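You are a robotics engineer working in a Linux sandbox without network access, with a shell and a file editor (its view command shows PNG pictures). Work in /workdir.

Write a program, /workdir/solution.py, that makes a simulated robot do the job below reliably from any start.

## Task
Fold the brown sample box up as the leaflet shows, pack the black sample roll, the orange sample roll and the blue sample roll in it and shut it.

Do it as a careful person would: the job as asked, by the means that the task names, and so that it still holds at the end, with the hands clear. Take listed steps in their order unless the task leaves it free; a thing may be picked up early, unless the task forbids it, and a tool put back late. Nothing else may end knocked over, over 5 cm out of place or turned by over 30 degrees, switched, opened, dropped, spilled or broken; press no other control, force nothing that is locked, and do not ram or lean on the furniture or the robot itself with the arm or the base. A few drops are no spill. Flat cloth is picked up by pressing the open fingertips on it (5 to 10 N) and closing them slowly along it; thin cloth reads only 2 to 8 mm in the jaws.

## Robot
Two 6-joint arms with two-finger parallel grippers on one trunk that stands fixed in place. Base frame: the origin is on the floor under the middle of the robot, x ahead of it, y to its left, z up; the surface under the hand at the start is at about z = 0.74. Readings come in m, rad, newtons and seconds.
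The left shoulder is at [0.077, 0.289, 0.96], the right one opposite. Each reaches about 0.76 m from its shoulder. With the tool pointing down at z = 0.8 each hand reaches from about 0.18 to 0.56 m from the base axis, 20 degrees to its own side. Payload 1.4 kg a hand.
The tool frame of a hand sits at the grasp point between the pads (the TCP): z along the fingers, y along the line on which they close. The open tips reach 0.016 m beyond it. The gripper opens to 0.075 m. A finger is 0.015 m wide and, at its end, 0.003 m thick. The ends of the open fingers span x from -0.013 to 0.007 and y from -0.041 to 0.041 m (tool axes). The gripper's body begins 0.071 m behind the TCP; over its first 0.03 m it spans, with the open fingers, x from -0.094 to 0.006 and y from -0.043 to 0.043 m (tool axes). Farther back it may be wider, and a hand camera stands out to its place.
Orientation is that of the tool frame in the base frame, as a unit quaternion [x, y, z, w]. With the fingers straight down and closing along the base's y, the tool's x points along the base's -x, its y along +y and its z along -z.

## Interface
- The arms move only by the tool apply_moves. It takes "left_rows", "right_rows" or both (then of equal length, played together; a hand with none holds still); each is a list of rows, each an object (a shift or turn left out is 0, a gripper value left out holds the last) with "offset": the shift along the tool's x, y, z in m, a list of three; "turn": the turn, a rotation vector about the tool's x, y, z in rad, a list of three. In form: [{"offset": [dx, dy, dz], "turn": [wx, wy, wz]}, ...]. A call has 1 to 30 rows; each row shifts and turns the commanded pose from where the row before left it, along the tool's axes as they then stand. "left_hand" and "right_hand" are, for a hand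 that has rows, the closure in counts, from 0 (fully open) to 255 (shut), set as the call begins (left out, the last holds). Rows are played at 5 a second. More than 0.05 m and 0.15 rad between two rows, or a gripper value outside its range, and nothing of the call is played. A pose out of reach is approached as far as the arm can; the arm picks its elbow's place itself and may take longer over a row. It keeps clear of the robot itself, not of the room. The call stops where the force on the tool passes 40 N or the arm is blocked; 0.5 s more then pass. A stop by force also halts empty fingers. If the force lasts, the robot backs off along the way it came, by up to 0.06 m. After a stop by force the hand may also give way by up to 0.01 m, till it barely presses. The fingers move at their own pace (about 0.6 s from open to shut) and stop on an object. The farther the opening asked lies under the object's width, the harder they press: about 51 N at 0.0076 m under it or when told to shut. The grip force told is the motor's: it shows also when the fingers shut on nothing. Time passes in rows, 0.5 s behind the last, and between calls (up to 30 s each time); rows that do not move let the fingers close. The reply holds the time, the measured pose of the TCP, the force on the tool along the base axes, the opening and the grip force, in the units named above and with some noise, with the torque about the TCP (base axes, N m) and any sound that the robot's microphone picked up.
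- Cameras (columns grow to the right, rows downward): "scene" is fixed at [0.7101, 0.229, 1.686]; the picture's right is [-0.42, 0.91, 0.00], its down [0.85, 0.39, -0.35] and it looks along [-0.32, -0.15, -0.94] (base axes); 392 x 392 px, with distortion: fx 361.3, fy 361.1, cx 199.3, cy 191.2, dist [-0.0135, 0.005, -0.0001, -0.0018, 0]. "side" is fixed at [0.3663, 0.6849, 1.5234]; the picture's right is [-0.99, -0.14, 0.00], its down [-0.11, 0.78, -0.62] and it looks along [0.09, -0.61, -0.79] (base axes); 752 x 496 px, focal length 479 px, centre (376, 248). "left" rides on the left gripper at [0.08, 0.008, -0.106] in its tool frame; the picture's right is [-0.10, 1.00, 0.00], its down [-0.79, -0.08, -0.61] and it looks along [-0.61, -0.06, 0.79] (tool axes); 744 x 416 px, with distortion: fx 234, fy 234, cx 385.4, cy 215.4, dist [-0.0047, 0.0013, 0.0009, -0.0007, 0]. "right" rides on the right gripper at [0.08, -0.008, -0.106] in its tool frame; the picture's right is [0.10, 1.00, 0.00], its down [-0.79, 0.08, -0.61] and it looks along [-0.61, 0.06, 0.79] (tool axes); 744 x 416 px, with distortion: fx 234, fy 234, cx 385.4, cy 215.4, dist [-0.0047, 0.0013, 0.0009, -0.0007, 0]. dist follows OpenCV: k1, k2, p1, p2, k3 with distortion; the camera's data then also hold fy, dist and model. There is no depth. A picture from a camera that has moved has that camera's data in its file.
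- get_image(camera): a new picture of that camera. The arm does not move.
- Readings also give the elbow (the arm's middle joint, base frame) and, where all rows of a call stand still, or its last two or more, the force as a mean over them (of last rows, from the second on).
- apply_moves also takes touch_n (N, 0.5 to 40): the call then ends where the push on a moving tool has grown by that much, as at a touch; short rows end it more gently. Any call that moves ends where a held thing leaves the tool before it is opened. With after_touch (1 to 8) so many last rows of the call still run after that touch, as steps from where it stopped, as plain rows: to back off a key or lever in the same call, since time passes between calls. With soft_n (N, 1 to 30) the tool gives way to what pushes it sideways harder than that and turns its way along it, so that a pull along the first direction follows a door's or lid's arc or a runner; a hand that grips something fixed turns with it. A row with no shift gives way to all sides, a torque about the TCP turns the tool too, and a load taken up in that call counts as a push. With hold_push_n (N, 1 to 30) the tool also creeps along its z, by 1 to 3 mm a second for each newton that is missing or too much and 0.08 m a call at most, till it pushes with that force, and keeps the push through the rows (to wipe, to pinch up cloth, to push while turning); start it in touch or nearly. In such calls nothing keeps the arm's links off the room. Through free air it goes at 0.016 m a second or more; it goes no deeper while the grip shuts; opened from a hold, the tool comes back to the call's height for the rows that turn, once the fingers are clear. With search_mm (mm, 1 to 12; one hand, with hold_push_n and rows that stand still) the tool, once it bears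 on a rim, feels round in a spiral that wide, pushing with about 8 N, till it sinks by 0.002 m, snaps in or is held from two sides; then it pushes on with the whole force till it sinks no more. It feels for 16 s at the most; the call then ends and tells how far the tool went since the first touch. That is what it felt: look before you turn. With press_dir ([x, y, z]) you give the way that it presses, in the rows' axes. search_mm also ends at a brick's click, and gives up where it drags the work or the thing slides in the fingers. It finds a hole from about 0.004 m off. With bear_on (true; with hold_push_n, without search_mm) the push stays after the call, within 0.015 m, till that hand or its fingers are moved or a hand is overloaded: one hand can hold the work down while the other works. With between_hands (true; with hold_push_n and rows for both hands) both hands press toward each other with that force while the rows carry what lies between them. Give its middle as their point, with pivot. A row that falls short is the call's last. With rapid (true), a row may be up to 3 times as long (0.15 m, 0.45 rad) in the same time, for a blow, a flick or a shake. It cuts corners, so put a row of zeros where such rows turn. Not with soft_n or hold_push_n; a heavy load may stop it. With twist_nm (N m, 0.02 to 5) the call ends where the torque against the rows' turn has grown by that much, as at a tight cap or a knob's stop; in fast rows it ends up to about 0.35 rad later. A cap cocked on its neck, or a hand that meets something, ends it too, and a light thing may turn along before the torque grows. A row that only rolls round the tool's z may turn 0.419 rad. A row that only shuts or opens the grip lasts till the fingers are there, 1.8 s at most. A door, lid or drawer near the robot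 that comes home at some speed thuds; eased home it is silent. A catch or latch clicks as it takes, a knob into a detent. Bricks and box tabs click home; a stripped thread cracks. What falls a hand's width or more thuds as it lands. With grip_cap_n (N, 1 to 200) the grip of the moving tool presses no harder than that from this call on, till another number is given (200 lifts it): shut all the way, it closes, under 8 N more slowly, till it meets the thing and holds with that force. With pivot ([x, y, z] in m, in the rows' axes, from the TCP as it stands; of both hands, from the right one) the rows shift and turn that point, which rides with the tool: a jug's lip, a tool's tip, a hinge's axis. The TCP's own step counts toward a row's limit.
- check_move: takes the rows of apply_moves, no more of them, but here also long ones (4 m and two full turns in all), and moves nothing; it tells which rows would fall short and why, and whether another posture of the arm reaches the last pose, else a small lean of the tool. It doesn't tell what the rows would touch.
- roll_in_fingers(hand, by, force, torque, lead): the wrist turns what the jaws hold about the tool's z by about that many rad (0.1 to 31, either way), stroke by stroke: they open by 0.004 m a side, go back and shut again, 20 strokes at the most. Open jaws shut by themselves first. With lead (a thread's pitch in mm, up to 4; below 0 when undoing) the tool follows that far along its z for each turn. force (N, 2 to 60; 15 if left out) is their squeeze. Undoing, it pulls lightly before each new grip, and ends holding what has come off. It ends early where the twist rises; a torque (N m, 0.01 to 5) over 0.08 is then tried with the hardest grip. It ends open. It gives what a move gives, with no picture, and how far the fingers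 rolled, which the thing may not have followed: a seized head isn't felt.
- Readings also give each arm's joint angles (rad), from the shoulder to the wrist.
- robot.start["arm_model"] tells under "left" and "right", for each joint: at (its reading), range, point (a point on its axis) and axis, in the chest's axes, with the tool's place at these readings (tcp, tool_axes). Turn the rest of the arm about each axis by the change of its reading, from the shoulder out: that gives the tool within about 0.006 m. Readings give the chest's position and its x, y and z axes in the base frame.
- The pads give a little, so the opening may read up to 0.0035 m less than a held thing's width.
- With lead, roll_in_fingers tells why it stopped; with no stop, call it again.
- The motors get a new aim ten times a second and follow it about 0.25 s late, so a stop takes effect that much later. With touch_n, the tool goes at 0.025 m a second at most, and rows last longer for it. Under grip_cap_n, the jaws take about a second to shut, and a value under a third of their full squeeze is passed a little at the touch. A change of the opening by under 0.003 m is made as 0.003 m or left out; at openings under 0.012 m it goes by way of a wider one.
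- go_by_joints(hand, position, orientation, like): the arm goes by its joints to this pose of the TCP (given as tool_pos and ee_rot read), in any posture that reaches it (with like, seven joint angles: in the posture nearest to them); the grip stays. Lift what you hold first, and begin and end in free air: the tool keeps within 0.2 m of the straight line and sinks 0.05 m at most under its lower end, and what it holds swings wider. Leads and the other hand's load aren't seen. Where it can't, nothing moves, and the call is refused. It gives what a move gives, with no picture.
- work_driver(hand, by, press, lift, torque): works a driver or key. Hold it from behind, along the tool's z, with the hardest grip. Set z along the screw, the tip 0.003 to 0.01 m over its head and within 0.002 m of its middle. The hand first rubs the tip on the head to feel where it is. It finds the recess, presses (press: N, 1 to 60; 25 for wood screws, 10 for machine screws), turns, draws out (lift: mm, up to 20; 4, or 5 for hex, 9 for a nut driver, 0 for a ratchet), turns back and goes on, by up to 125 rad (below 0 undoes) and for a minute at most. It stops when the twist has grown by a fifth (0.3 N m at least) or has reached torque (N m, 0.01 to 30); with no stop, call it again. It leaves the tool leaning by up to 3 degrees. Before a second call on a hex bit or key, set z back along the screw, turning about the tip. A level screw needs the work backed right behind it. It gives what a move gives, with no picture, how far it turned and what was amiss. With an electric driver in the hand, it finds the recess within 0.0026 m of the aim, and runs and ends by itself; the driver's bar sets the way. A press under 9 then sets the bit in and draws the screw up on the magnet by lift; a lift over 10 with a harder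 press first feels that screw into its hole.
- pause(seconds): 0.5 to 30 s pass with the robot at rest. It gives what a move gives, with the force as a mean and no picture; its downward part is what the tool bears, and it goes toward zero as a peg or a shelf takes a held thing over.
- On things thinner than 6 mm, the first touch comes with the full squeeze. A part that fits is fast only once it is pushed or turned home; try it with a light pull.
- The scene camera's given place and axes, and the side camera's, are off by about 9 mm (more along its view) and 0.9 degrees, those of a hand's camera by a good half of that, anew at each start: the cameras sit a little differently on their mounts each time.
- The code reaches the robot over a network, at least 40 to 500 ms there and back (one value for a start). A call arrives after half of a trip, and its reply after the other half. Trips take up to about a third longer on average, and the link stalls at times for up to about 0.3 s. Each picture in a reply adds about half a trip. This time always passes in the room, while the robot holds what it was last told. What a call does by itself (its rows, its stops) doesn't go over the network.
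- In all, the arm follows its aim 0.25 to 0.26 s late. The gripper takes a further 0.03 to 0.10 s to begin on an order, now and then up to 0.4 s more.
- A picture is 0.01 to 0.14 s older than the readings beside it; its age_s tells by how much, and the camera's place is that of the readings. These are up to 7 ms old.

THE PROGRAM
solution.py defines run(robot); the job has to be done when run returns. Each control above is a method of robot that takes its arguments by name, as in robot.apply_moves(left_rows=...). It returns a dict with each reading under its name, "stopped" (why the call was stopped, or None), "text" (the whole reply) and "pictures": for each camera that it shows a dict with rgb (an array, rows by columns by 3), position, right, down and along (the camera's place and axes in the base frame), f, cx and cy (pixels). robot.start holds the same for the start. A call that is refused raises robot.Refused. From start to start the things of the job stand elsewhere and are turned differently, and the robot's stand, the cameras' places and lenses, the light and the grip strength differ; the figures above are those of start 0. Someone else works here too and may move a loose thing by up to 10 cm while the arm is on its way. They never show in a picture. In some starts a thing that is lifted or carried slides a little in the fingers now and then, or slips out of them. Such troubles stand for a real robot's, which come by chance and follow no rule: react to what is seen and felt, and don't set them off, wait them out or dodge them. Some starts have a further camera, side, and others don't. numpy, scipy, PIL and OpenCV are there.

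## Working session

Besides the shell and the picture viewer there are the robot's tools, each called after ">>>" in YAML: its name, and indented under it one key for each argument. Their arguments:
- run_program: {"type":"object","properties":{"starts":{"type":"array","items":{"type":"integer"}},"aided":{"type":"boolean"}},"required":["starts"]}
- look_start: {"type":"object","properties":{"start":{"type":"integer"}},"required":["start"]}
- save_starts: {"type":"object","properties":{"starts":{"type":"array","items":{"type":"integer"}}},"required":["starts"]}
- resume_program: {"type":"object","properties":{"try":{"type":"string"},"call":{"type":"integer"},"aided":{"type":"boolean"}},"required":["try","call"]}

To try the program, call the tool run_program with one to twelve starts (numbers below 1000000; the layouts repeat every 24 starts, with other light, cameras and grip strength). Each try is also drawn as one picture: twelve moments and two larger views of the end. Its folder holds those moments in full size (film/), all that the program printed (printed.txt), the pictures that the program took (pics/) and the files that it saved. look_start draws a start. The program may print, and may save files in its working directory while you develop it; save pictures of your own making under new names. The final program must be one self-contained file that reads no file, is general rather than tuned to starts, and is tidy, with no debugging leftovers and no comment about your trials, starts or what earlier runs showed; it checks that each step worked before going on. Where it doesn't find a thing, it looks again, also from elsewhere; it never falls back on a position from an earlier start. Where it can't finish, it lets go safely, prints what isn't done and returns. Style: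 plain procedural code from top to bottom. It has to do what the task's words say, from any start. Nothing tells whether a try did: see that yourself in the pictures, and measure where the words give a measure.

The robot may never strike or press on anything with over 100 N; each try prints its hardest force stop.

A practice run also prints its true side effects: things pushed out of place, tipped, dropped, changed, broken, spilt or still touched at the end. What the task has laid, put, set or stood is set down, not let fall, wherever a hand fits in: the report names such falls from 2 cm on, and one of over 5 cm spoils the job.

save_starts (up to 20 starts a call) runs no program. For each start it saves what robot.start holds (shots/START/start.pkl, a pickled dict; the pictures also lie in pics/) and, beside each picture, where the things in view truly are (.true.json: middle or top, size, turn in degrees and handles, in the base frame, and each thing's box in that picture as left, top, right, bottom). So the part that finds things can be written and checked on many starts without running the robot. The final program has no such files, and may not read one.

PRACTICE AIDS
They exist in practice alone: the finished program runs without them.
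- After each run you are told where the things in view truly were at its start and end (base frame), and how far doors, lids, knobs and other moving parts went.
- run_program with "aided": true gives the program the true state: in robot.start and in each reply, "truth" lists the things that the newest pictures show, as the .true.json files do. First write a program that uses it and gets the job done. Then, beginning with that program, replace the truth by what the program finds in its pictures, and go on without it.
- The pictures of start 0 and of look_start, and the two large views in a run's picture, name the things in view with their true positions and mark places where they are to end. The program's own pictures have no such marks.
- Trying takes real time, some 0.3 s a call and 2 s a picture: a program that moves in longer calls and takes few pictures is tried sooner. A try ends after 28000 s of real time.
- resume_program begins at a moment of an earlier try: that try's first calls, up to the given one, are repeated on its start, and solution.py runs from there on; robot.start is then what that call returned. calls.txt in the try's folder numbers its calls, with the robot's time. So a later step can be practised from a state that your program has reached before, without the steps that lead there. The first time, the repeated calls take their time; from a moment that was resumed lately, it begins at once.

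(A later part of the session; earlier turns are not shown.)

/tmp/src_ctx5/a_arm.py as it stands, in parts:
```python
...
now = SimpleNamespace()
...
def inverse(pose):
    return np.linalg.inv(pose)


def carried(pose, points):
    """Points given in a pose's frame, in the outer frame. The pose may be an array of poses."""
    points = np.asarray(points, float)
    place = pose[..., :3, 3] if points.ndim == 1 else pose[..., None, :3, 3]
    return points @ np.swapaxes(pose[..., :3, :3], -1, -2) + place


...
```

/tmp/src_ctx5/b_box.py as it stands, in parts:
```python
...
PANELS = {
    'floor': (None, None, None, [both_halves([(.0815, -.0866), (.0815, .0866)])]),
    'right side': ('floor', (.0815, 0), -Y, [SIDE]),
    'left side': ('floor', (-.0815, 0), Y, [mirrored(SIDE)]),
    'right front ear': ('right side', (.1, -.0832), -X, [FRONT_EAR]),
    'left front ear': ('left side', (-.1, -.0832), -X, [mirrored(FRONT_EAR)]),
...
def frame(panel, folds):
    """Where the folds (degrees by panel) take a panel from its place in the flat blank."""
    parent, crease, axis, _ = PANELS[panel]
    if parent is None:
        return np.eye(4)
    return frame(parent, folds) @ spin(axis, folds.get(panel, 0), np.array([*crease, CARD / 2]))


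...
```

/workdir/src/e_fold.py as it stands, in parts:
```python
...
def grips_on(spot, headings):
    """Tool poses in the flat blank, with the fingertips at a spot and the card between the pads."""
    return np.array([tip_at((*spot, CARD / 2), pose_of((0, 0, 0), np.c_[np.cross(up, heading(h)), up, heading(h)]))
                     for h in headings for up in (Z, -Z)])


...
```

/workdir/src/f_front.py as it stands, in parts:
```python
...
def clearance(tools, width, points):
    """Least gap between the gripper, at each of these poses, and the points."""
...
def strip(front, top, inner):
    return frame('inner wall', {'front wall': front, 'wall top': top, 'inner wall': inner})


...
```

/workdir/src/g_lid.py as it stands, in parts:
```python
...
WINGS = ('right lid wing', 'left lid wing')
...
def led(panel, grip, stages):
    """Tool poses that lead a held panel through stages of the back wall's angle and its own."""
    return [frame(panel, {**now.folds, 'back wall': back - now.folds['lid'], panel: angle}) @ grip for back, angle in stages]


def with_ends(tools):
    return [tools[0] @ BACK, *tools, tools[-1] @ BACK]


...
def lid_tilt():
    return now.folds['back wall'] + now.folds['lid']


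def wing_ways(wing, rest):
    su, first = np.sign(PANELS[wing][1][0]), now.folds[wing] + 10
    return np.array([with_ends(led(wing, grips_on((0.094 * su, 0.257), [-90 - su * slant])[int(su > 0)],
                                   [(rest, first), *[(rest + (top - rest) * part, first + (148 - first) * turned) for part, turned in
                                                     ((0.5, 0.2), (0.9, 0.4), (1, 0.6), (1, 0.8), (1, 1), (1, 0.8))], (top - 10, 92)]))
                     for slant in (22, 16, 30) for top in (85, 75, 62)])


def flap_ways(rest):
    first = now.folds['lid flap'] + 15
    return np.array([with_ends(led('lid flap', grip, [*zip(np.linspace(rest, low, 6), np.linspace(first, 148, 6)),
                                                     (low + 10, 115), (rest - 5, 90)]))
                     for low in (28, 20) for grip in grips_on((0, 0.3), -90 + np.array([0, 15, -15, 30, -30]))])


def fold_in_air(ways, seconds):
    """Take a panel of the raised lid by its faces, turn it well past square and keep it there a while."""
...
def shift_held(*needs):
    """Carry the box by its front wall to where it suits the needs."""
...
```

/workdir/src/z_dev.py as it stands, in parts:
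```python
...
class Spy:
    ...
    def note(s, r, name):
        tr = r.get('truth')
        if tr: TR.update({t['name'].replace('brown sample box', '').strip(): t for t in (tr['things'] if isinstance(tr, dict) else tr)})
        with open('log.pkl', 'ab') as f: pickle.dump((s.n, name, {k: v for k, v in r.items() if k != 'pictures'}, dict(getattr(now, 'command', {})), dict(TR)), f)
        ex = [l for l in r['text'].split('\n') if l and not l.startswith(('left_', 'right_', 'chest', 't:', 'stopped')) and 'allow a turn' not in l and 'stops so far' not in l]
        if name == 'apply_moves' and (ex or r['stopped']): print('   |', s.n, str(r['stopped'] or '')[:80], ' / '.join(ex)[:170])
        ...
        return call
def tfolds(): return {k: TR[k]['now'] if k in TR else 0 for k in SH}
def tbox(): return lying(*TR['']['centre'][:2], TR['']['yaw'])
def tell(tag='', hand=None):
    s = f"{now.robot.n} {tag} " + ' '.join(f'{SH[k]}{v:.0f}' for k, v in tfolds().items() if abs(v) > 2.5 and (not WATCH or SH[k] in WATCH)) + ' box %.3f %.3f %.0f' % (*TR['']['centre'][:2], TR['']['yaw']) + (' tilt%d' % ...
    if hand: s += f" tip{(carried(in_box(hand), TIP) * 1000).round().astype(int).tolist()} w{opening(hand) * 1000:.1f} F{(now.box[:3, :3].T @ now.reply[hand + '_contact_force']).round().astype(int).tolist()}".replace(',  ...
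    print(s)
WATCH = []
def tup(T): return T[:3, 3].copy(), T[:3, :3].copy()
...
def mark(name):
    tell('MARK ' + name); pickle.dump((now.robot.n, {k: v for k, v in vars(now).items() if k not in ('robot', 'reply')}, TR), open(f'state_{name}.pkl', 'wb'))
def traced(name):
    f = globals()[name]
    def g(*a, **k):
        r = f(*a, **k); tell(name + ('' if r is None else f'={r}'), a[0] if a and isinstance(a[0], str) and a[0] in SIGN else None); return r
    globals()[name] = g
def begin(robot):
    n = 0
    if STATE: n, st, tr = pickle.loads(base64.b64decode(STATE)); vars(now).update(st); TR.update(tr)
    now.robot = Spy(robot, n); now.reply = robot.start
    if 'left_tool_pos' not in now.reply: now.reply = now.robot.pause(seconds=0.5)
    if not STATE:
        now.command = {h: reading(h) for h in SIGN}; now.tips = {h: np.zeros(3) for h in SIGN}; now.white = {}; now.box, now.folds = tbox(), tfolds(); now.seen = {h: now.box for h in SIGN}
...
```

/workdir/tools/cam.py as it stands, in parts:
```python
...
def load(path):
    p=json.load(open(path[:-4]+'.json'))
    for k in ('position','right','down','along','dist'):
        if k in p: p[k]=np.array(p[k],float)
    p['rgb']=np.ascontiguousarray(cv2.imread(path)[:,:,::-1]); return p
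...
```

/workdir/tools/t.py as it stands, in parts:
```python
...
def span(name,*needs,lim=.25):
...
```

View /workdir/runs/058_start16/film.png

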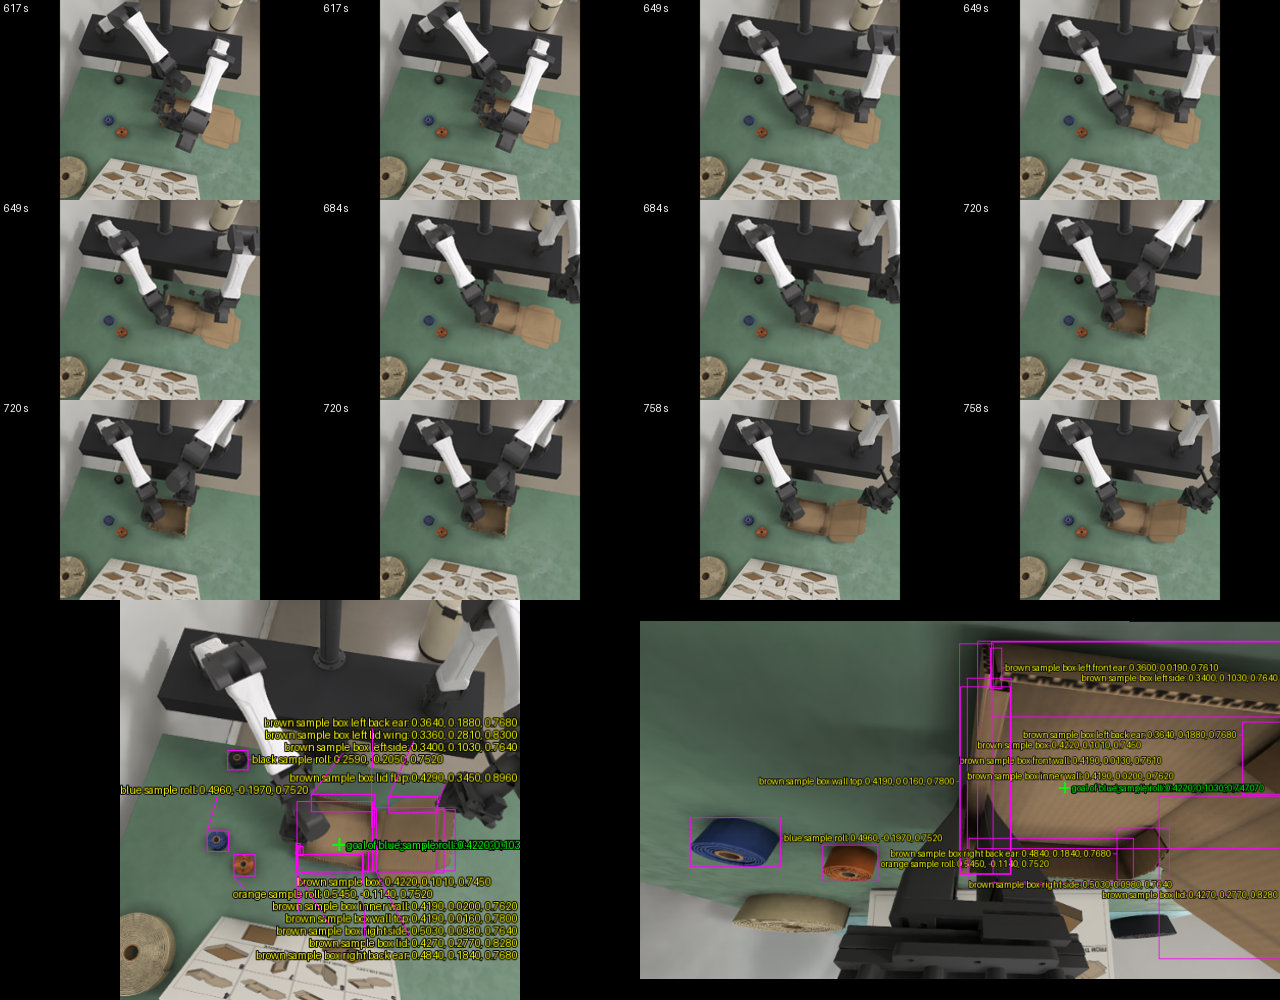

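```bash
cd /workdir && python3 - <<'E'
import pickle
f=open('runs/058_start16/log.pkl','rb')
L=[]
while True:
    try: L.append(pickle.load(f))
    except EOFError: break
for e in L[-18:]:
    tr=e[2].get('truth')
    if tr: print(e[0],e[1],len(tr['things'] if isinstance(tr,dict) else tr),[t['name'].replace('brown sample box','') for t in (tr['things'] if isinstance(tr,dict) else tr)])
print(L[-1][4]['lid'], L[-1][4][''], L[-1][4]['back wall'])
E
cat exp/see.py; cat tools/dry.py
```

```text
442 apply_moves 16 ['', 'black sample roll', ' inside', 'orange sample roll', 'blue sample roll', ' inner wall', ' front wall', ' wall top', ' lid flap', ' left front ear', ' left side', ' lid', ' right side', ' left lid wing', ' right lid wing', ' left back ear']
443 apply_moves 16 ['', 'black sample roll', ' inside', 'orange sample roll', 'blue sample roll', ' inner wall', ' front wall', ' wall top', ' lid flap', ' left front ear', ' left side', ' lid', ' right side', ' left lid wing', ' right lid wing', ' left back ear']
444 apply_moves 16 ['', 'black sample roll', ' inside', 'orange sample roll', 'blue sample roll', ' inner wall', ' front wall', ' wall top', ' lid flap', ' left front ear', ' left side', ' lid', ' right side', ' left lid wing', ' right lid wing', ' left back ear']
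445 apply_moves 16 ['', 'black sample roll', ' inside', 'orange sample roll', 'blue sample roll', ' inner wall', ' front wall', ' wall top', ' lid flap', ' left front ear', ' left side', ' lid', ' right side', ' left lid wing', ' right lid wing', ' left back ear']
446 apply_moves 16 ['', 'black sample roll', ' inside', 'orange sample roll', 'blue sample roll', ' inner wall', ' front wall', ' wall top', ' lid flap', ' left front ear', ' left side', ' lid', ' right side', ' left lid wing', ' right lid wing', ' left back ear']
447 apply_moves 16 ['', 'black sample roll', ' inside', 'orange sample roll', 'blue sample roll', ' inner wall', ' front wall', ' wall top', ' lid flap', ' left front ear', ' left side', ' lid', ' right side', ' left lid wing', ' right lid wing', ' left back ear']
448 apply_moves 16 ['', 'black sample roll', ' inside', 'orange sample roll', 'blue sample roll', ' inner wall', ' front wall', ' wall top', ' lid flap', ' left front ear', ' left side', ' lid', ' right side', ' left lid wing', ' right lid wing', ' left back ear']
449 apply_moves 16 ['', 'black sample roll', ' inside', 'orange sample roll', 'blue sample roll', ' inner wall', ' front wall', ' wall top', ' lid flap', ' left front ear', ' left side', ' lid', ' right side', ' left lid wing', ' right lid wing', ' left back ear']
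450 apply_moves 16 ['', 'black sample roll', ' inside', 'orange sample roll', 'blue sample roll', ' inner wall', ' front wall', ' wall top', ' lid flap', ' left front ear', ' left side', ' lid', ' right side', ' left lid wing', ' right lid wing', ' left back ear']
451 apply_moves 16 ['', 'black sample roll', ' inside', 'orange sample roll', 'blue sample roll', ' inner wall', ' front wall', ' wall top', ' lid flap', ' left front ear', ' left side', ' lid', ' right side', ' left lid wing', ' right lid wing', ' left back ear']
452 apply_moves 16 ['', 'black sample roll', ' inside', 'orange sample roll', 'blue sample roll', ' inner wall', ' front wall', ' wall top', ' lid flap', ' left front ear', ' left side', ' lid', ' right side', ' left lid wing', ' right lid wing', ' left back ear']
453 apply_moves 16 ['', 'black sample roll', ' inside', 'orange sample roll', 'blue sample roll', ' inner wall', ' front wall', ' wall top', ' lid flap', ' left front ear', ' left side', ' lid', ' right side', ' left lid wing', ' right lid wing', ' left back ear']
454 apply_moves 16 ['', 'black sample roll', ' inside', 'orange sample roll', 'blue sample roll', ' inner wall', ' front wall', ' wall top', ' lid flap', ' left front ear', ' left side', ' lid', ' right side', ' left lid wing', ' right lid wing', ' left back ear']
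455 pause 16 ['', 'black sample roll', ' inside', 'orange sample roll', 'blue sample roll', ' inner wall', ' front wall', ' wall top', ' lid flap', ' left front ear', ' left side', ' lid', ' right side', ' left lid wing', ' right lid wing', ' left back ear']
456 apply_moves 16 ['', 'black sample roll', ' inside', 'orange sample roll', 'blue sample roll', ' inner wall', ' front wall', ' wall top', ' lid flap', ' left front ear', ' left side', ' lid', ' right side', ' left lid wing', ' right lid wing', ' left back ear']
457 apply_moves 16 ['', 'black sample roll', ' inside', 'orange sample roll', 'blue sample roll', ' inner wall', ' front wall', ' wall top', ' lid flap', ' left front ear', ' left side', ' lid', ' right side', ' left lid wing', ' right lid wing', ' left back ear']
458 apply_moves 16 ['', 'black sample roll', ' inside', 'orange sample roll', 'blue sample roll', ' inner wall', ' front wall', ' wall top', ' left front ear', ' lid flap', ' left side', ' right side', ' left lid wing', ' lid', ' left back ear', ' right back ear']
459 get_image 16 ['', 'black sample roll', ' inside', 'orange sample roll', 'blue sample roll', ' inner wall', ' front wall', ' wall top', ' left front ear', ' lid flap', ' left side', ' right side', ' left lid wing', ' lid', ' left back ear', ' right back ear']
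{'name': 'brown sample box lid', 'centre': [0.427, 0.277, 0.828], 'moves': 'turns', 'axis': [1.0, -0.03, 0.0], 'pivot': [0.425, 0.219, 0.771], 'now': 9.5, 'shut_open': [90.0, 0.0]} {'name': 'brown sample box', 'centre': [0.422, 0.101, 0.745], 'size': [0.163, 0.173, 0.003], 'yaw': -2.0, 'tilt': 3, 'foot_top_z': [0.74, 0.751]} {'name': 'brown sample box back wall', 'centre': [0.427, 0.192, 0.742], 'moves': 'turns', 'axis': [1.0, -0.03, 0.0], 'pivot': [0.427, 0.172, 0.742], 'now': -0.0, 'shut_open': [90.0, 0.0]}

# ---------------------------------------------------------------- model of the box
CARD=0.003
def mirrored(pts): return [(-u,v) for u,v in pts[::-1]]
def across(pts): return pts+mirrored(pts)
SIDE=[(.0815,-.0832),(.1198,-.0832),(.1198,.0832),(.0815,.0832)]
FEAR=[(.085,-.0832),(.085,-.1325),(.1085,-.1325),(.118,-.114),(.118,-.0832)]
BEAR=[(.118,.0832),(.118,.109),(.1085,.1285),(.085,.1285),(.085,.0832)]
WING=[(.077,.1295),(.085,.132),(.093,.138),(.1015,.1505),(.107,.164),(.107,.2697),(.077,.280)]
TAB=[(.029,-.169),(.029,-.172),(.061,-.172),(.061,-.169)]
# name: parent, point on the hinge, hinge axis, convex pieces
PANELS={'floor':(None,None,None,[across([(.0815,-.0866),(.0815,.0866)])]),
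 'RS':('floor',(.0815,0),(0,-1),[SIDE]),'LS':('floor',(-.0815,0),(0,1),[mirrored(SIDE)]),
 'RFE':('RS',(0,-.0832),(-1,0),[FEAR]),'LFE':('LS',(0,-.0832),(-1,0),[mirrored(FEAR)]),
 'RBE':('RS',(0,.0832),(1,0),[BEAR]),'LBE':('LS',(0,.0832),(1,0),[mirrored(BEAR)]),
 'FW':('floor',(0,-.0866),(-1,0),[across([(.083,-.1247),(.083,-.0866)])]),
 'WT':('FW',(0,-.1247),(-1,0),[across([(.080,-.1315),(.080,-.1247)])]),
 'IW':('WT',(0,-.1315),(-1,0),[across([(.076,-.169),(.079,-.1315)]),TAB,mirrored(TAB)]),
 'BW':('floor',(0,.0866),(1,0),[across([(.0815,.0866),(.0815,.1244)])]),
 'LID':('BW',(0,.1244),(1,0),[across([(.077,.1244),(.077,.2875)])]),
 'FL':('LID',(0,.2875),(1,0),[across([(.072,.2875),(.061,.3175)])]),
 'RW':('LID',(.077,0),(0,-1),[WING]),'LW':('LID',(-.077,0),(0,1),[mirrored(WING)])}
def frames(A):
    F={}
    for k,(par,pt,ax,_) in PANELS.items():
        if par is None: F[k]=(np.zeros(3),np.eye(3)); continue
        c=np.array([*pt,CARD/2]); R=(Rx(rad(A.get(k,0))*ax[0]) if ax[0] else Ry(rad(A.get(k,0))*ax[1])); p0,R0=F[par]
        F[k]=(p0+R0@(c-R@c),R0@R)
    return F
def at(A,k,p): o,R=frames(A)[k]; return o+np.asarray(p)@R.T
def rim_points():
    out={}
    for k,(_,_,_,pieces) in PANELS.items():
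        P=[];D=[]
        for poly in pieces:
            poly=np.array(poly)
            for a,b in zip(poly,np.roll(poly,-1,0)):
                L=np.linalg.norm(b-a); n=int(L/0.005)
                for t in (np.arange(n)+.5)/max(n,1):
                    for z in (0,CARD): P.append([*(a+t*(b-a)),z]); D.append([*((b-a)/L),0])
        out[k]=(np.array(P),np.array(D))
    return out
RIM=rim_points()
def project(cam,X):
    d=np.asarray(X)-cam['position']; z=np.maximum(d@cam['along'],0.01); x=d@cam['right']/z; y=d@cam['down']/z
    k=cam.get('dist',np.zeros(5)); r2=np.minimum(x*x+y*y,4); f=1+k[0]*r2+k[1]*r2*r2
    return np.stack([cam['f']*(x*f+2*k[2]*x*y+k[3]*(r2+2*x*x))+cam['cx'],cam.get('fy',cam['f'])*(y*f+k[2]*(r2+2*y*y)+2*k[3]*x*y)+cam['cy']],-1)
def ray(cam,px):
    K=np.array([[cam['f'],0,cam['cx']],[0,cam.get('fy',cam['f']),cam['cy']],[0,0,1.]])
    n=cv2.undistortPoints(np.array(px,float).reshape(-1,1,2),K,np.array(cam.get('dist',np.zeros(5)),float)).reshape(-1,2)
    return n[:,:1]*cam['right']+n[:,1:]*cam['down']+cam['along']
def fill(mask,cam,X,val=1,k=1):
    X=np.asarray(X); z=(X-cam['position'])@cam['along']-0.015
    if z.max()<=0: return
    if z.min()<0: X=np.array([a for a,s in zip(X,z) if s>0]+[a+(b-a)*s/(s-t) for a,s in zip(X,z) if s>0 for b,t in zip(X,z) if t<=0])
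    q=(project(cam,X)+.5)*k-.5
    cv2.fillConvexPoly(mask,cv2.convexHull(np.clip(q*16,-3e5,3e5).astype(np.int32)),val,shift=4)
def silhouette(cam,box,A,k=1,names=PANELS):
    h,w=cam['rgb'].shape[:2]; m=np.zeros((h*k,w*k),np.uint8); F=frames(A)
    for n in names:
        o,R=F[n]
        for poly in PANELS[n][3]: fill(m,cam,box[0]+(o+np.array([(u,v,z) for u,v in poly for z in (0,CARD)])@R.T)@box[1].T,1,k)
    return m
def sample(im,q): return cv2.remap(im,q[...,0].astype(np.float32),q[...,1].astype(np.float32),cv2.INTER_LINEAR,borderMode=cv2.BORDER_CONSTANT)
def colours(cam,white=(1,1,1)):
    im=cv2.GaussianBlur(cam['rgb'].astype(np.float32),(0,0),0.8)/np.float32(white)+2
    a=np.log(im[...,0]/im[...,1]); b=np.log(im[...,1]/im[...,2]); v=im.mean(2)
    card=np.clip((a-.03)/.08,0,1)*np.clip((b-.08)/.08,0,1)*np.clip((v-35)/15,0,1)*np.clip((.45-a)/.1,0,1)
    green=np.clip((-a-.05)/.08,0,1)*np.clip((b+.05)/.08,0,1)
    return card,green,im[...,0]-im[...,1]
def moved(box,A,free,x):
    return (box[0]+x[:3],Rot.from_rotvec(x[3:6]).as_matrix()@box[1]),{**A,**{k:A.get(k,0)+np.degrees(t) for k,t in zip(free,x[6:])}}
def fit(views,box,A,free={},sd=(.02,.02,.02,.08,.08,.1),reach=(40,25,14,8,5,4,3),dbg=None):
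    "views: (camera, card, green, redness, hidden); free: hinge -> doubt in degrees"
    x=np.zeros(6+len(free)); prior=np.diag(1/np.r_[sd,rad(list(free.values()))])
    def points(x,sel):
        b,a=moved(box,A,free,x); F=frames(a)
        return b[0]+np.vstack([F[k][0]+RIM[k][0]@F[k][1].T for k in PANELS])[sel]@b[1].T
    for L in reach:
        b,a=moved(box,A,free,x); F=frames(a); X=points(x,slice(None)); D=np.vstack([RIM[k][1]@F[k][1].T for k in PANELS])@b[1].T
        obs=[]; tried=0
        for cam,card,green,red,hidden in views:
            m=silhouette(cam,b,a,2).astype(np.float32); q=project(cam,X); t=project(cam,X+D*.001)-q; ln=np.linalg.norm(t,axis=1); n=t[:,::-1]*[1,-1]/(ln[:,None]+1e-9)
            s=sample(m,2*(q[:,None]+np.array([-2.5,-.9,.9,2.5])[:,None]*n[:,None])+.5)
            fwd=(s[:,0]>.9)&(s[:,1]>.9)&(s[:,2:].sum(1)<.3); bwd=(s[:,3]>.9)&(s[:,2]>.9)&(s[:,:2].sum(1)<.3); n[bwd]*=-1
            h,w=card.shape
            ok=(fwd|bwd)&((X-cam['position'])@cam['along']>.03)&(q>3).all(1)&(q<[w-4,h-4]).all(1)&(ln>.08)&(sample(hidden,q[:,None])[:,0]<.5)
            i=np.flatnonzero(ok); tried+=len(i)
            if not len(i): continue
            o=np.arange(-L-4,L+5); line=q[i,None]+o[:,None]*n[i,None]; free_=1-sample(hidden,line)
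            c=sample(card,line)*free_; g=sample(green,line)*free_; r=sample(red,line)
            sc=(c[:,:-8]+c[:,1:-7]+c[:,2:-6])*(g[:,6:-2]+g[:,7:-1]+g[:,8:])/9; grad=r[:,3:-5]-r[:,5:-3]
            val=np.where(sc>.3,grad*(1-.4*np.abs(o[4:-4])/L),0); j=val.argmax(1); k=np.arange(len(i)); good=val[k,j]>0
            gr=np.maximum(r[:,:-2]-r[:,2:],0)[k[:,None],j[:,None]+np.arange(1,6)]**2+1e-9
            d=o[j+4]+(gr*np.arange(-2,3)).sum(1)/gr.sum(1)
            i,d=i[good],d[good]; obs.append((cam,i,n[i],q[i]+d[:,None]*n[i],np.minimum(1,np.sqrt(ln[i]*5/4))))
        found=sum(len(o[1]) for o in obs)
        if found<12: return None
        def res(x):
            X=points(x,slice(None)); return np.concatenate([((project(cam,X[i])-e)*n).sum(1) for cam,i,n,e,_ in obs])
        w0=np.concatenate([o[4] for o in obs]); r=res(x); J=np.array([(res(x+d*1e-5)-r)/1e-5 for d in np.eye(len(x))]).T; dx=np.zeros(len(x))
        for c in (L,L/2,L/4,L/4):
            w=w0/np.sqrt(1+((r+J@dx)/c)**2)/(L/2)
            H=np.vstack([J*w[:,None],prior]); dx=np.linalg.lstsq(H,-np.r_[r*w,prior@x],rcond=None)[0]
        x=x+dx; r=r+J@dx
    b,a=moved(box,A,free,x)
    if dbg is not None: dbg+=obs
    return {'box':b,'A':a,'found':int((np.abs(r)<1.5).sum()),'tried':tried,'rms':float(np.sqrt(np.mean(np.minimum(r*r,4)))),'sd':np.sqrt(np.diag(np.linalg.inv(H.T@H)))}
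# ---------------------------------------------------------------- the gripper in its own camera
FINGER=[(.006,0,.016),(-.005,0,.016),(.006,.0025,.016),(-.005,.0025,.016),(.007,.008,-.014),(.008,.026,-.056),(.008,0,-.056),(-.052,0,-.032),(-.052,.012,-.032),(-.052,.026,-.056),(-.052,0,-.056)]
BODY=[(x,y,z) for x in (-.094,.008) for y in (-.045,.045) for z in (-.067,-.16)]
def gripper_mask(cam,pose,w,grow=3):
    m=np.zeros(cam['rgb'].shape[:2],np.uint8); p,R=pose
    for s in (1,-1): fill(m,cam,p+np.array([(x,s*(y+w/2),z) for x,y,z in FINGER])@R.T)
    fill(m,cam,p+np.array(BODY)@R.T)
    return cv2.dilate(m,np.ones((2*grow+1,)*2,np.uint8)) if grow else m
MOUNT={h:(np.array([.08,.008*s,-.106]),Rot.from_matrix(np.array([[-.1*s,1,0],[-.79,-.08*s,-.61],[-.609,-.06*s,.791]]).T).as_matrix()) for h,s in (('left',1),('right',-1))}
def toolof(h,cam):
    R=Rot.from_matrix(np.array([cam['right'],cam['down'],cam['along']]).T@MOUNT[h][1].T).as_matrix()
    return cam['position']-R@MOUNT[h][0],R
def find_tips(cam,pose,w):
    "shift of the fingers (tool axes) against where the camera's given place puts them, and the camera's white"
    p,R=pose; im=cam['rgb'].astype(np.float32)
    core=cv2.erode(gripper_mask(cam,pose,w,0),np.ones((25,25),np.uint8))>0; grey=np.median(im[core],0); white=grey/grey.mean()
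    im=cv2.GaussianBlur(im/white,(0,0),0.6); light=im.mean(2)+(im.max(2)-im.min(2)); logl=np.log(light+5)
    edge=[((.006,.00255+.181*t,.016-t),(0,.181,-1),(0,1,0)) for t in np.arange(.002,.026,.0015)]+[((x,0,.0159),(1,0,0),(0,-1,0)) for x in np.arange(-.0035,.0045,.001)]
    edge+=[((-.0045-t,0,.016-t),(1,0,1),(0,-1,0)) for t in np.arange(.002,.014,.0015)]+[((.006,y,.016),(0,1,0),(1,0,1)) for y in (.001,.0013,.0016)]
    X,D,O=[np.vstack([np.array([e[k] for e in edge])*[1,s,1]+(k==0)*np.array([0,s*w/2,0]) for s in (1,-1)]) for k in range(3)]
    to_px=lambda X:project(cam,p+X@R.T)
    q=to_px(X); n=(to_px(X+D*1e-3)-q)[:,::-1]*[1,-1]; n/=np.linalg.norm(n,axis=1)[:,None]; n*=np.sign(((to_px(X+O*1e-3)-q)*n).sum(1))[:,None]
    grid=np.stack(np.meshgrid(*[np.arange(-.015,.0151,.0012)]*3),-1).reshape(-1,1,3); q=to_px(X[::2]+grid)
    d=grid[np.clip(sample(logl,q+2*n[::2])-sample(logl,q-2*n[::2]),-.5,.5).mean(1).argmax(),0]
    for L in (4,2.5,2):
        q=to_px(X+d); o=np.arange(-L-1,L+1.01,.25); g=sample(light,q[:,None]+o[:,None]*n[:,None]); g=np.maximum(g[:,8:]-g[:,:-8],0)
        g=np.maximum(g-.6*g.max(1)[:,None],0)+1e-9; r=(g*o[4:-4]).sum(1)/g.sum(1)
        J=np.array([((to_px(X+d+e*1e-4)-q)*n).sum(1)/1e-4 for e in np.eye(3)]).T; step=np.zeros(3)
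        for _ in range(4): wt=1/np.sqrt(1+((r-J@step)/.4)**2); step=np.linalg.lstsq(J*wt[:,None],r*wt,rcond=None)[0]
        d=d+step
    return d,white,float(np.percentile(np.abs(r-J@step),80))
# dry.py START [k=v ...]: run solution.py on a kinematic fake robot (truth static; state from the embedded mark if any)
import sys,pickle,os,numpy as np,time
os.chdir('/tmp'); G={}; exec(open('/workdir/solution.py').read(),G); now=G['now']; R=G['Rotation']
st=pickle.load(open(f'/workdir/shots/{sys.argv[1]}/start.pkl','rb'))
import json,glob
P=json.load(open('/workdir/tools/poses.json')); P=P[sys.argv[1]] if isinstance(P,dict) else P[int(sys.argv[1])]
if sys.argv[1]=='16' and len(sys.argv)>2 and sys.argv[2]=='r': G['STATE']=G['STATES'] if 'STATES' in G else G['STATE']
else: G['STATE']=''
class Fake:
    def __init__(s):
        s.T={h:G['pose_of'](st[h+'_tool_pos'],R.from_quat(st[h+'_ee_rot']).as_matrix()) for h in G['SIGN']}; s.w={h:.075 for h in s.T}; s.t=0
        if G['STATE']: s.T=dict(pickle.loads(G['base64'].b64decode(G['STATE']))[1]['command'])
        s.start=s.rep()
    def rep(s):
        r={'stopped':None,'text':'','t':s.t}
        for h,T in s.T.items(): r.update({h+'_tool_pos':T[:3,3].copy(),h+'_ee_rot':R.from_matrix(T[:3,:3]).as_quat(),h+'_opening':max(s.w[h],.002),h+'_contact_force':np.zeros(3),h+'_moment':np.zeros(3)})
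        return r
    def apply_moves(s,**k):
        for h in s.T:
            if h+'_hand' in k: s.w[h]=.075*(1-k[h+'_hand']/255)
            for row in k.get(h+'_rows',[]):
                s.T[h]=s.T[h]@G['pose_of'](row['offset'],R.from_rotvec(row['turn']).as_matrix()); s.t+=.2
                o=G['OTHER'][h]; g=G['gap_between'](G['posture'](h,s.T[h])[2],G['arm_balls'](o,s.T[o]))
                if g<0: print('   !!! arms',h,round(g,3))
        s.t+=.8; return s.rep()
    def pause(s,seconds): s.t+=seconds; return s.rep()
    def get_image(s,camera): s.t+=.5; return {'text':'','stopped':None}
if not G['STATE']: G['TR']['']={'centre':P[:2],'yaw':np.degrees(P[2]),'tilt':0}
def look(h): now.seen[h]=now.box; now.folds=G['tfolds'](); G['TR']['']={'centre':now.box[:2,3],'yaw':G['yaw_of'](now.box),'tilt':0}
G['look']=look; tell=G['tell']; G['tell']=lambda tag='',h=None: None if tag.startswith(' ') else tell(tag+' t%d'%now.reply['t'],h)
mv=G['move']
def move(h,*p,**k):
    r=mv(h,*p,**k)
    if not r: print('   !!! short',h,sys._getframe(1).f_code.co_name,G['posture'](h,p[-1])[0].round(2),'%.3f'%G['posture'](h,p[-1])[1])
    return r
G['move']=move
def after(name,fn):
    f=G[name]
    def g(*a,**k): r=f(*a,**k); G['TR'].update({p:{'now':v} for p,v in fn(*a).items()}); now.folds=G['tfolds'](); return r
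    G[name]=g
for n,fn in {'break_crease':lambda s,*a:{s:16},'sweep_side':lambda s,*a:{s:88},'sweep_ear':lambda h,e:{e:90},'raise_back_wall':lambda:{'back wall':55}}.items():
    if n in G: after(n,fn)
G['run'](Fake())
```

```bash
cd /workdir && python3 - <<'E'
s=open('src/z_dev.py').read()
s=s.replace("""        with open('log.pkl', 'ab')""","""        if tr and 'lid' in (names := [t['name'].replace('brown sample box', '').strip() for t in (tr['things'] if isinstance(tr, dict) else tr)]) and 'back wall' not in names: guess_bw()
        with open('log.pkl', 'ab')""")
s=s.replace("def tfolds()","""def guess_bw():
    p = carried(inverse(tbox()), TR['lid']['pivot']); TR['back wall'] = {'now': float(np.degrees(np.arctan2(p[2] - 0.0015 - 2 * (TR['']['centre'][2] - 0.7415), p[1] - 0.0866)))}
def tfolds()""")
open('src/z_dev.py','w').write(s)
s=open('mk').read()
s=s.replace("""d=glob.glob(f'/workdir/runs/{int(sys.argv[2]):03d}_*')[0];""","""a=sys.argv[2].split(':'); d=glob.glob(f'/workdir/runs/{int(a[0]):03d}_'+('start'+a[1] if a[1:] else '*'))[0];""")
open('mk','w').write(s)
E
cat > exp/h3.py <<'E'
for n in ('hold_front','raise_back_wall','fold_in_air','shift_held','shut_lid'): traced(n)
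def run(robot):
    begin(robot); WATCH[:]='BW LID FL LW RW'.split()
    guess_bw(); now.folds=tfolds(); tell('go')
    for w,sec in zip(WINGS,(30,90)):
        shift_held(('left',wing_ways(w,lid_tilt()))); fold_in_air(wing_ways(w,lid_tilt()),sec); mark(w[0]+'w')
    shift_held(('left',flap_ways(lid_tilt()))); fold_in_air(flap_ways(lid_tilt()),60); mark('flap')
E
./mk h3 58 bw && python3 tools/dry.py 16 r
```

```text
resume 058_start16 459
459 go t0 BW36 LID10 box 0.422 0.101 -2 tilt3
462 shift_held t6 BW36 LID10 box 0.422 0.101 -2 tilt3
air 5 0.525
477 fold_in_air t57 BW36 LID10 box 0.436 0.056 33
477 MARK rw t57 BW36 LID10 box 0.436 0.056 33
479 shift_held t60 BW36 LID10 box 0.436 0.056 33
air 3 -1.661196570190839
   !!! arms left -0.006
   !!! arms left -0.008
   !!! arms left -0.006
   !!! arms left -0.002
496 fold_in_air t172 BW36 LID10 box 0.436 0.056 33
496 MARK lw t172 BW36 LID10 box 0.436 0.056 33
   !!! arms right -0.005
   !!! arms right -0.012
   !!! arms right -0.008
   !!! arms right -0.003
499 shift_held t178 BW36 LID10 box 0.436 0.056 33
air 17 0.4926315789473684
515 fold_in_air t258 BW36 LID10 box 0.434 0.075 -12
515 MARK flap t258 BW36 LID10 box 0.434 0.075 -12
```

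```bash
cd /workdir && cat tools/t.py tools/N.py
```

```text
exec(open('/workdir/tools/N.py').read())
import time
now.folds={k:0 for k in PANELS}; now.folds.update({'left side':82,'right side':82,'left front ear':80,'right front ear':80,'left back ear':80,'right back ear':80}); now.box=lying(.4,.1,0)
room=lambda b:np.ones(b.shape[:-2])
def show(name,*needs):
    t=time.time(); w=rate_places(*needs).reshape(PLACE_GRID.shape[:3]); print(name,'%.1fs'%(time.time()-t),'x:',*PLACE_GRID[2::2,0,0,0].round(3))
    for j in range(0,w.shape[1],2):
        if w[:,j].max()>.1: print('  y%.2f'%PLACE_GRID[0,j,0,1],*['%.1f/%3d'%(w[i,j].max(),PLACE_GRID[i,j,w[i,j].argmax(),2]) if w[i,j].max()>.1 else '   .   ' for i in range(2,w.shape[0],2)])
def why(hand,box,way):
    for T in box@way:
        a,sp,b=posture(hand,T); hull=carried(T,HULL); w=carried(T,WRIST)
        print(a.round(2),'spare%.3f'%sp,'hullz%.3f wz%.3f hx%.3f wx%.3f'%(hull[:,2].min()-TABLE,w[2]-TABLE,hull[:,0].min(),w[0]),'e%.2f'%ease(hand,T))
def span(name,*needs,lim=.25):
    w=rate_places(*needs).reshape(PLACE_GRID.shape[:3]); print(name,'n=%d'%(w>lim).sum(),'  x:',*PLACE_GRID[2::2,0,0,0].round(3))
    Yw=PLACE_GRID[0,0,:,2]
    def cell(r):
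        i=np.flatnonzero(r>lim)
        if not len(i): return '   .    '
        g=max(np.split(i,np.flatnonzero(np.diff(i)>1)+1),key=len); return '%3d:%-3d '%(Yw[g[0]],Yw[g[-1]])
    for j in range(0,w.shape[1],2):
        if w[2::2,j].max()>lim: print('  y%.2f'%PLACE_GRID[0,j,0,1],''.join(cell(w[i,j]) for i in range(2,w.shape[0],2)))
import sys,glob,pickle,json
sys.path.insert(0,'/workdir/tools')
exec(''.join(open(f).read() for f in sorted(glob.glob('/workdir/src/[a-y]_*.py'))))
np.set_printoptions(precision=3,suppress=True,linewidth=200)
SH={'left side':'LS','right side':'RS','left front ear':'LFE','right front ear':'RFE','left back ear':'LBE','right back ear':'RBE','front wall':'FW','wall top':'WT','inner wall':'IW','back wall':'BW','lid':'LID','lid flap':'FL','left lid wing':'LW','right lid wing':'RW'}
def rundir(n,s=''): return sorted(glob.glob(f'/workdir/runs/{n:03d}_*{s}'))[0]
def readlog(d):
    out=[]
    with open(d+'/log.pkl','rb') as f:
        while True:
            try: out.append(pickle.load(f))
            except EOFError: return out
def ypr(T):
    M=T[:3,:3]*[-1,1,-1]; return np.degrees([np.arctan2(-M[0,1],M[1,1]),-np.arctan2(-M[2,0],M[2,2]),np.arcsin(M[2,1])])
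def tbox(TR): return lying(*TR['']['centre'][:2],TR['']['yaw'])
def tfolds(TR): return {k:TR[k]['now'] if k in TR else 0 for k in SH}
def tile(I,c,name='a'):
    while len(I)%c: I.append(0*I[0])
    cv2.imwrite(f'/workdir/v/{name}.png',np.vstack([np.hstack(I[i:i+c]) for i in range(0,len(I),c)]))
```

```bash
cd /workdir && cat > /tmp/q.py <<'E'
exec(open('/workdir/tools/t.py').read())
now.folds['lid']=10
for rest in (46,62,75):
    for w in WINGS:
        span(f'{w} rest{rest}',('left',wing_ways(w,rest)),lim=.2)
E
python3 /tmp/q.py
```

```text
right lid wing rest46 n=660   x: 0.34 0.365 0.39 0.415 0.44 0.465 0.49 0.515
  y-0.04  10:30   15:35   15:40   20:45   20:55   25:55   30:55   35:55  
  y0.01  15:30   20:35   20:40   25:45   25:55   25:55   30:55   35:55  
  y0.06  20:30   25:35   25:40   30:45   30:55   30:55   35:55   35:55  
  y0.11  30:30   30:35   35:40   35:45   35:55   35:55   40:55   40:55  
  y0.16    .       .     40:40   40:45   40:55   45:55   45:55   45:55  
  y0.21    .       .       .       .     50:50   50:55   50:55   50:55  
  y0.26    .       .       .       .       .     55:55   55:55   55:55  
left lid wing rest46 n=0   x: 0.34 0.365 0.39 0.415 0.44 0.465 0.49 0.515
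right lid wing rest62 n=878   x: 0.34 0.365 0.39 0.415 0.44 0.465 0.49 0.515
  y-0.04  15:55   20:55   25:55   25:55   30:55   30:55   35:55   40:55  
  y0.01  20:55   25:55   25:55   30:55   30:55   35:55   35:55   40:55  
  y0.06  25:55   25:55   30:55   35:55   35:55   40:55   40:55   45:55  
  y0.11  30:55   30:55   35:55   40:55   40:55   45:55   45:55   45:55  
  y0.16  35:55   40:55   40:55   45:55   45:55   50:55   50:55   50:55  
  y0.21  45:55   45:55   50:55   50:55   50:55   55:55   55:55   55:55  
  y0.26    .     55:55   55:55     .       .       .       .       .    
left lid wing rest62 n=9   x: 0.34 0.365 0.39 0.415 0.44 0.465 0.49 0.515
  y-0.04    .       .       .       .       .       .       .     20:25  
  y0.01    .       .       .       .       .       .       .     20:25  
right lid wing rest75 n=476   x: 0.34 0.365 0.39 0.415 0.44 0.465 0.49 0.515
  y-0.04  30:55   35:55   35:55   40:55   45:55   50:55   50:55   55:55  
  y0.01  30:55   35:55   40:55   40:55   45:55   50:55   55:55   55:55  
  y0.06  35:55   35:55   40:55   45:55   50:55   50:55   55:55     .    
  y0.11  40:55   40:55   45:55   50:55   50:55   55:55     .       .    
  y0.16  45:55   45:55   50:55   55:55   55:55     .       .       .    
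  y0.21  55:55   55:55   55:55     .       .       .       .       .    
left lid wing rest75 n=271   x: 0.34 0.365 0.39 0.415 0.44 0.465 0.49 0.515
  y-0.04    .       .       .       .       .     15:15   15:45   20:50  
  y0.01    .       .       .       .       .       .     20:55   20:55  
  y0.06    .       .       .       .       .       .     25:55   25:55  
  y0.11    .       .       .       .       .       .     25:55   30:55  
  y0.16    .       .       .       .       .       .     30:55   35:55  
  y0.21    .       .       .       .       .       .     40:55   40:55  
  y0.26    .       .       .       .       .       .     45:55   45:55  
```

```bash
cd /workdir && cat > /tmp/q.py <<'E'
exec(open('/workdir/tools/t.py').read())
now.folds['lid']=10
def surf(folds,panels):
    out=[]
    for p in panels:
        o=np.array(PANELS[p][3][0]); lo,hi=o.min(0),o.max(0)
        g=np.array([(u,v,.0015) for u in np.linspace(lo[0],hi[0],25) for v in np.linspace(lo[1],hi[1],int((hi[1]-lo[1])/.006)) if cv2.pointPolygonTest(o.astype(np.float32),(u,v),True)>-1e-4])
        out.append(carried(frame(p,folds),g))
    return np.vstack(out)
for side in (0,1):
  for slant in (-10,0,10,20,30,45,60):
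    g=grips_on((0.094,0.257),[-90-slant])[side]
    print('cam','hinge' if side else 'free',slant,[ (round(1000*clearance(np.array([frame(WINGS[0],{WINGS[0]:a})@g]),.003,surf({},['lid']))[0]),round(1000*clearance(np.array([frame(WINGS[0],{WINGS[0]:a})@g]),.003,surf({},['lid flap']))[0])) for a in (30,60,90,110,130,150)])
def ww(wing,rest,first,last,opts):
    su=np.sign(PANELS[wing][1][0]); W=[]
    for hinge,slant in opts:
        for top in (rest,rest+15,rest+30):
            g=grips_on((0.094*su,0.257),[-90-su*slant])[int((su>0)==hinge)]
            W.append(with_ends(led(wing,g,[(rest,first),*[(rest+(top-rest)*p,first+(last-first)*t) for p,t in ((.5,.25),(1,.5),(1,.75),(1,1))],(top,last*.6-3)])))
    return np.array(W)
for rest in (46,62):
  for w in WINGS:
    span(f'{w} rest{rest} 1',('left',ww(w,rest,10,100,[(1,0),(1,20),(1,40),(0,35),(0,50)])),lim=.25)
    span(f'{w} rest{rest} 2',('left',ww(w,rest,62,150,[(1,0),(1,10),(1,20),(0,35)])),lim=.25)
E
python3 /tmp/q.py
```

```text
cam free -10 [(-5, -11), (-4, -9), (-4, -6), (-4, -7), (-3, -7), (-3, -4)]
cam free 0 [(-3, -10), (-4, -8), (-3, -6), (-4, -7), (-3, -9), (-3, -7)]
cam free 10 [(-2, -7), (-3, -5), (-2, -4), (-3, -5), (-3, -9), (-3, -10)]
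cam free 20 [(2, 0), (2, -2), (-1, -1), (-2, -3), (-3, -7), (-2, -10)]
cam free 30 [(5, 9), (5, 5), (5, 1), (3, -1), (1, -5), (-2, -8)]
cam free 45 [(13, 18), (13, 16), (13, 13), (9, 8), (5, 3), (2, -4)]
cam free 60 [(14, 25), (14, 23), (14, 21), (10, 15), (7, 10), (3, 1)]
cam hinge -10 [(4, 9), (4, 7), (4, -1), (2, -6), (0, -10), (-3, -10)]
cam hinge 0 [(10, 14), (10, 13), (10, 10), (6, 2), (2, -5), (-1, -10)]
cam hinge 10 [(10, 19), (10, 18), (10, 15), (7, 9), (4, 2), (0, -6)]
cam hinge 20 [(9, 23), (9, 22), (9, 19), (7, 13), (5, 7), (2, -3)]
cam hinge 30 [(9, 27), (9, 25), (9, 23), (8, 16), (6, 10), (2, 1)]
cam hinge 45 [(9, 30), (9, 28), (9, 27), (7, 20), (6, 14), (2, 0)]
cam hinge 60 [(12, 30), (12, 29), (12, 28), (9, 23), (7, 19), (3, 4)]
right lid wing rest46 1 n=1246   x: 0.34 0.365 0.39 0.415 0.44 0.465 0.49 0.515
  y-0.04  -5:35    0:40    0:45    5:50    5:55   10:55   15:55   15:55  
  y0.01   0:30    0:40    5:45    5:50   10:55   10:55   15:55   20:55  
  y0.06   5:30    5:35   10:40   10:50   15:55   15:55   20:55   20:55  
  y0.11  10:20   15:25   15:40   15:45   20:50   20:55   20:55   25:55  
  y0.16  20:20   20:25   20:30   25:35   25:50   25:55   25:55   30:55  
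  y0.21    .       .     30:30   30:35   30:40   30:55   35:55   35:55  
  y0.26    .       .       .       .     40:40   40:45   40:55   40:55  
right lid wing rest46 2 n=739   x: 0.34 0.365 0.39 0.415 0.44 0.465 0.49 0.515
  y-0.04  10:25   10:30   10:35   15:45   20:50   20:55   20:55   25:55  
  y0.01  15:25   15:30   15:35   20:45   20:50   25:55   25:55   25:55  
  y0.06  20:25   20:30   25:35   25:45   25:50   25:55   30:55   30:55  
  y0.11  25:25   25:30   30:35   30:45   30:50   35:55   35:55   35:55  
  y0.16    .       .     35:35   35:45   40:50   40:55   40:55   40:55  
  y0.21    .       .       .       .     45:50   45:55   45:55   45:55  
  y0.26    .       .       .       .       .     55:55   55:55   55:55  
left lid wing rest46 1 n=955   x: 0.34 0.365 0.39 0.415 0.44 0.465 0.49 0.515
  y-0.04 -40:-30 -40:-25 -40:-20 -30:-15 -25:-10 -20:-5  -15:-5  -10:-5  
  y0.01 -40:-30 -40:-25 -40:-20 -40:-15 -40:-10 -20:-5  -15:0   -10:0   
  y0.06 -40:-30 -40:-25 -40:-20 -40:-15 -40:-10 -40:-5  -15:0   -10:5   
  y0.11 -40:-30 -40:-25 -40:-20 -40:-15 -40:-10 -40:-5  -40:0   -10:5   
  y0.16 -40:-35 -40:-25 -40:-20 -35:-15 -35:-10 -35:-5  -35:0   -30:5   
  y0.21    .    -30:-30 -30:-25 -30:-15 -30:-10 -30:-5  -30:0   -25:5   
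  y0.26    .       .       .    -20:-20 -20:-10 -20:-5  -20:0   -20:5   
left lid wing rest46 2 n=429   x: 0.34 0.365 0.39 0.415 0.44 0.465 0.49 0.515
  y-0.04  -5:-5  -10:5    -5:5     0:15    0:20    0:25    0:35    0:45  
  y0.01    .      0:0     0:5     0:15    5:20    5:25    5:35    5:45  
  y0.06    .       .       .     10:10   10:20   10:25   10:35   15:45  
  y0.11    .       .       .       .     15:20   15:25   15:35   20:45  
  y0.16    .       .       .       .       .     25:25   25:35   25:45  
  y0.21    .       .       .       .       .       .     30:35   30:45  
  y0.26    .       .       .       .       .       .       .     35:45  
right lid wing rest62 1 n=1908   x: 0.34 0.365 0.39 0.415 0.44 0.465 0.49 0.515
  y-0.04  -5:55    0:55    5:55    5:55   10:55   15:55   20:55   25:55  
  y0.01   0:55    0:55    5:55   10:55   10:55   15:55   20:55   25:55  
  y0.06   0:55    5:55   10:55   10:55   15:55   20:55   20:55   25:55  
  y0.11   5:55   10:55   10:55   15:55   20:55   20:55   25:55   30:55  
  y0.16  10:55   15:55   15:55   20:55   25:55   25:55   30:55   30:55  
  y0.21  20:55   20:55   25:55   25:55   30:55   30:55   35:55   35:55  
  y0.26  30:45   30:55   30:55   35:55   35:55   40:55   40:55   45:55  
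right lid wing rest62 2 n=1274   x: 0.34 0.365 0.39 0.415 0.44 0.465 0.49 0.515
  y-0.04  10:55   10:55   15:55   15:55   20:55   25:55   25:55   25:55  
  y0.01  15:55   15:55   20:55   20:55   20:55   25:55   30:55   30:55  
  y0.06  20:55   20:55   25:55   25:55   25:55   30:55   30:55   35:55  
  y0.11  25:55   25:55   30:55   30:55   35:55   35:55   35:55   40:55  
  y0.16  25:55   30:55   35:55   35:55   40:55   40:55   40:55   40:55  
  y0.21  35:55   35:55   40:55   45:55   45:55   45:55   50:55   50:55  
  y0.26  50:55   50:55   50:55   50:55   50:55   55:55   55:55   55:55  
left lid wing rest62 1 n=1102   x: 0.34 0.365 0.39 0.415 0.44 0.465 0.49 0.515
  y-0.04 -40:-35 -40:-30 -40:-25 -30:-20 -20:-20    .     25:25   20:55  
  y0.01 -40:-35 -40:-30 -40:-25 -40:-20 -40:-10 -20:-10 -10:-10  30:55  
  y0.06 -40:-35 -40:-30 -40:-25 -40:-20 -40:-10 -40:-5  -15:-5   35:55  
  y0.11 -40:-35 -40:-30 -40:-25 -40:-20 -40:-10 -40:-5  -40:0    40:55  
  y0.16 -40:-35 -40:-30 -40:-25 -40:-20 -40:-10 -40:-5  -40:0   -40:10  
  y0.21 -40:-35 -40:-30 -40:-25 -40:-20 -40:-10 -40:-5  -40:0   -40:10  
  y0.26    .    -35:-35 -35:-25 -35:-20 -35:-10 -35:-5  -35:0   -35:10  
left lid wing rest62 2 n=1609   x: 0.34 0.365 0.39 0.415 0.44 0.465 0.49 0.515
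  y-0.04 -15:0   -15:10  -15:30  -10:55   -5:55   -5:55   -5:55   -5:55  
  y0.01 -10:0   -10:10   -5:30   -5:55   -5:55    0:55    0:55    0:55  
  y0.06  -5:0    -5:10    0:30    0:55    0:55    0:55    5:55    5:55  
  y0.11    .      0:10    5:30    5:55   10:55   10:55   10:55   10:55  
  y0.16    .     10:10   10:30   10:55   15:55   15:55   15:55   15:55  
  y0.21    .       .     20:30   20:55   20:55   20:55   25:55   20:55  
  y0.26    .       .     30:30   30:55   25:55   30:55   30:55   30:55  
```

```bash
cd /workdir && python3 - <<'E'
s=open('src/g_lid.py').read()
a=s.index("def wing_ways"); b=s.index("def flap_ways")
s=s[:a]+'''def wing_ways(wing, last):
    su, first, rest = np.sign(PANELS[wing][1][0]), now.folds[wing] + 10, lid_tilt()
    grips = [(True, 20), (True, 10), (True, 30), (True, 0), (False, 35), (False, 48)]
    turns = first + (last - first) * np.array([0, 0.2, 0.4, 0.6, 0.8, 1, 0.8])
    return np.array([with_ends(led(wing, grips_on((0.094 * su, 0.257), [-90 - su * slant])[int((su > 0) == camera_in)],
                                   zip(rest + rise * np.array([0, 0.5, 0.9, 1, 1, 1, 1, 0.6]), [*turns, 0.61 * last])))
                     for camera_in, slant in grips for rise in (15, 0, 30)])


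'''+s[b:]
open('src/g_lid.py','w').write(s)
E
cat > exp/h3.py <<'E'
for n in ('hold_front','raise_back_wall','fold_in_air','shift_held','shut_lid'): traced(n)
def run(robot):
    begin(robot); WATCH[:]='BW LID FL LW RW'.split()
    guess_bw(); now.folds=tfolds(); tell('go')
    for w,last,sec in ((WINGS[0],135,120),(WINGS[1],100,0),(WINGS[1],148,30)):
        shift_held(('left',wing_ways(w,last))); fold_in_air(wing_ways(w,last),sec); mark(w[0]+'w%d'%last)
        if DRY: TR[w]={'now':.61*last}; now.folds=tfolds()
    shift_held(('left',flap_ways(lid_tilt()))); fold_in_air(flap_ways(lid_tilt()),60); mark('flap')
E
sed -i "s/^WATCH = \[\]/WATCH = []; DRY = False/" src/z_dev.py; sed -i "s/^G\['run'\](Fake())/G['DRY']=True; G['run'](Fake())/" tools/dry.py
./mk h3 58 bw && python3 tools/dry.py 16 r
```

```text
resume 058_start16 459
459 go t0 BW36 LID10 box 0.422 0.101 -2 tilt3
462 shift_held t5 BW36 LID10 box 0.422 0.101 -2 tilt3
air 11 0.5223529411764706
480 fold_in_air t146 BW36 LID10 box 0.436 0.079 23
480 MARK rw135 t146 BW36 LID10 box 0.436 0.079 23
483 shift_held t152 BW36 LID10 RW82 box 0.436 0.079 23
air 12 0.5152941176470588
497 fold_in_air t173 BW36 LID10 RW82 box 0.446 0.074 -17
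497 MARK lw100 t173 BW36 LID10 RW82 box 0.446 0.074 -17
500 shift_held t178 BW36 LID10 LW61 RW82 box 0.446 0.074 -17
air 1 0.5929411764705882
515 fold_in_air t230 BW36 LID10 LW61 RW82 box 0.448 0.052 8
515 MARK lw148 t230 BW36 LID10 LW61 RW82 box 0.448 0.052 8
515 shift_held t230 BW36 LID10 LW90 RW82 box 0.448 0.052 8
air 17 0.2756285862306756
531 fold_in_air t311 BW36 LID10 LW90 RW82 box 0.448 0.052 8
531 MARK flap t311 BW36 LID10 LW90 RW82 box 0.448 0.052 8
```

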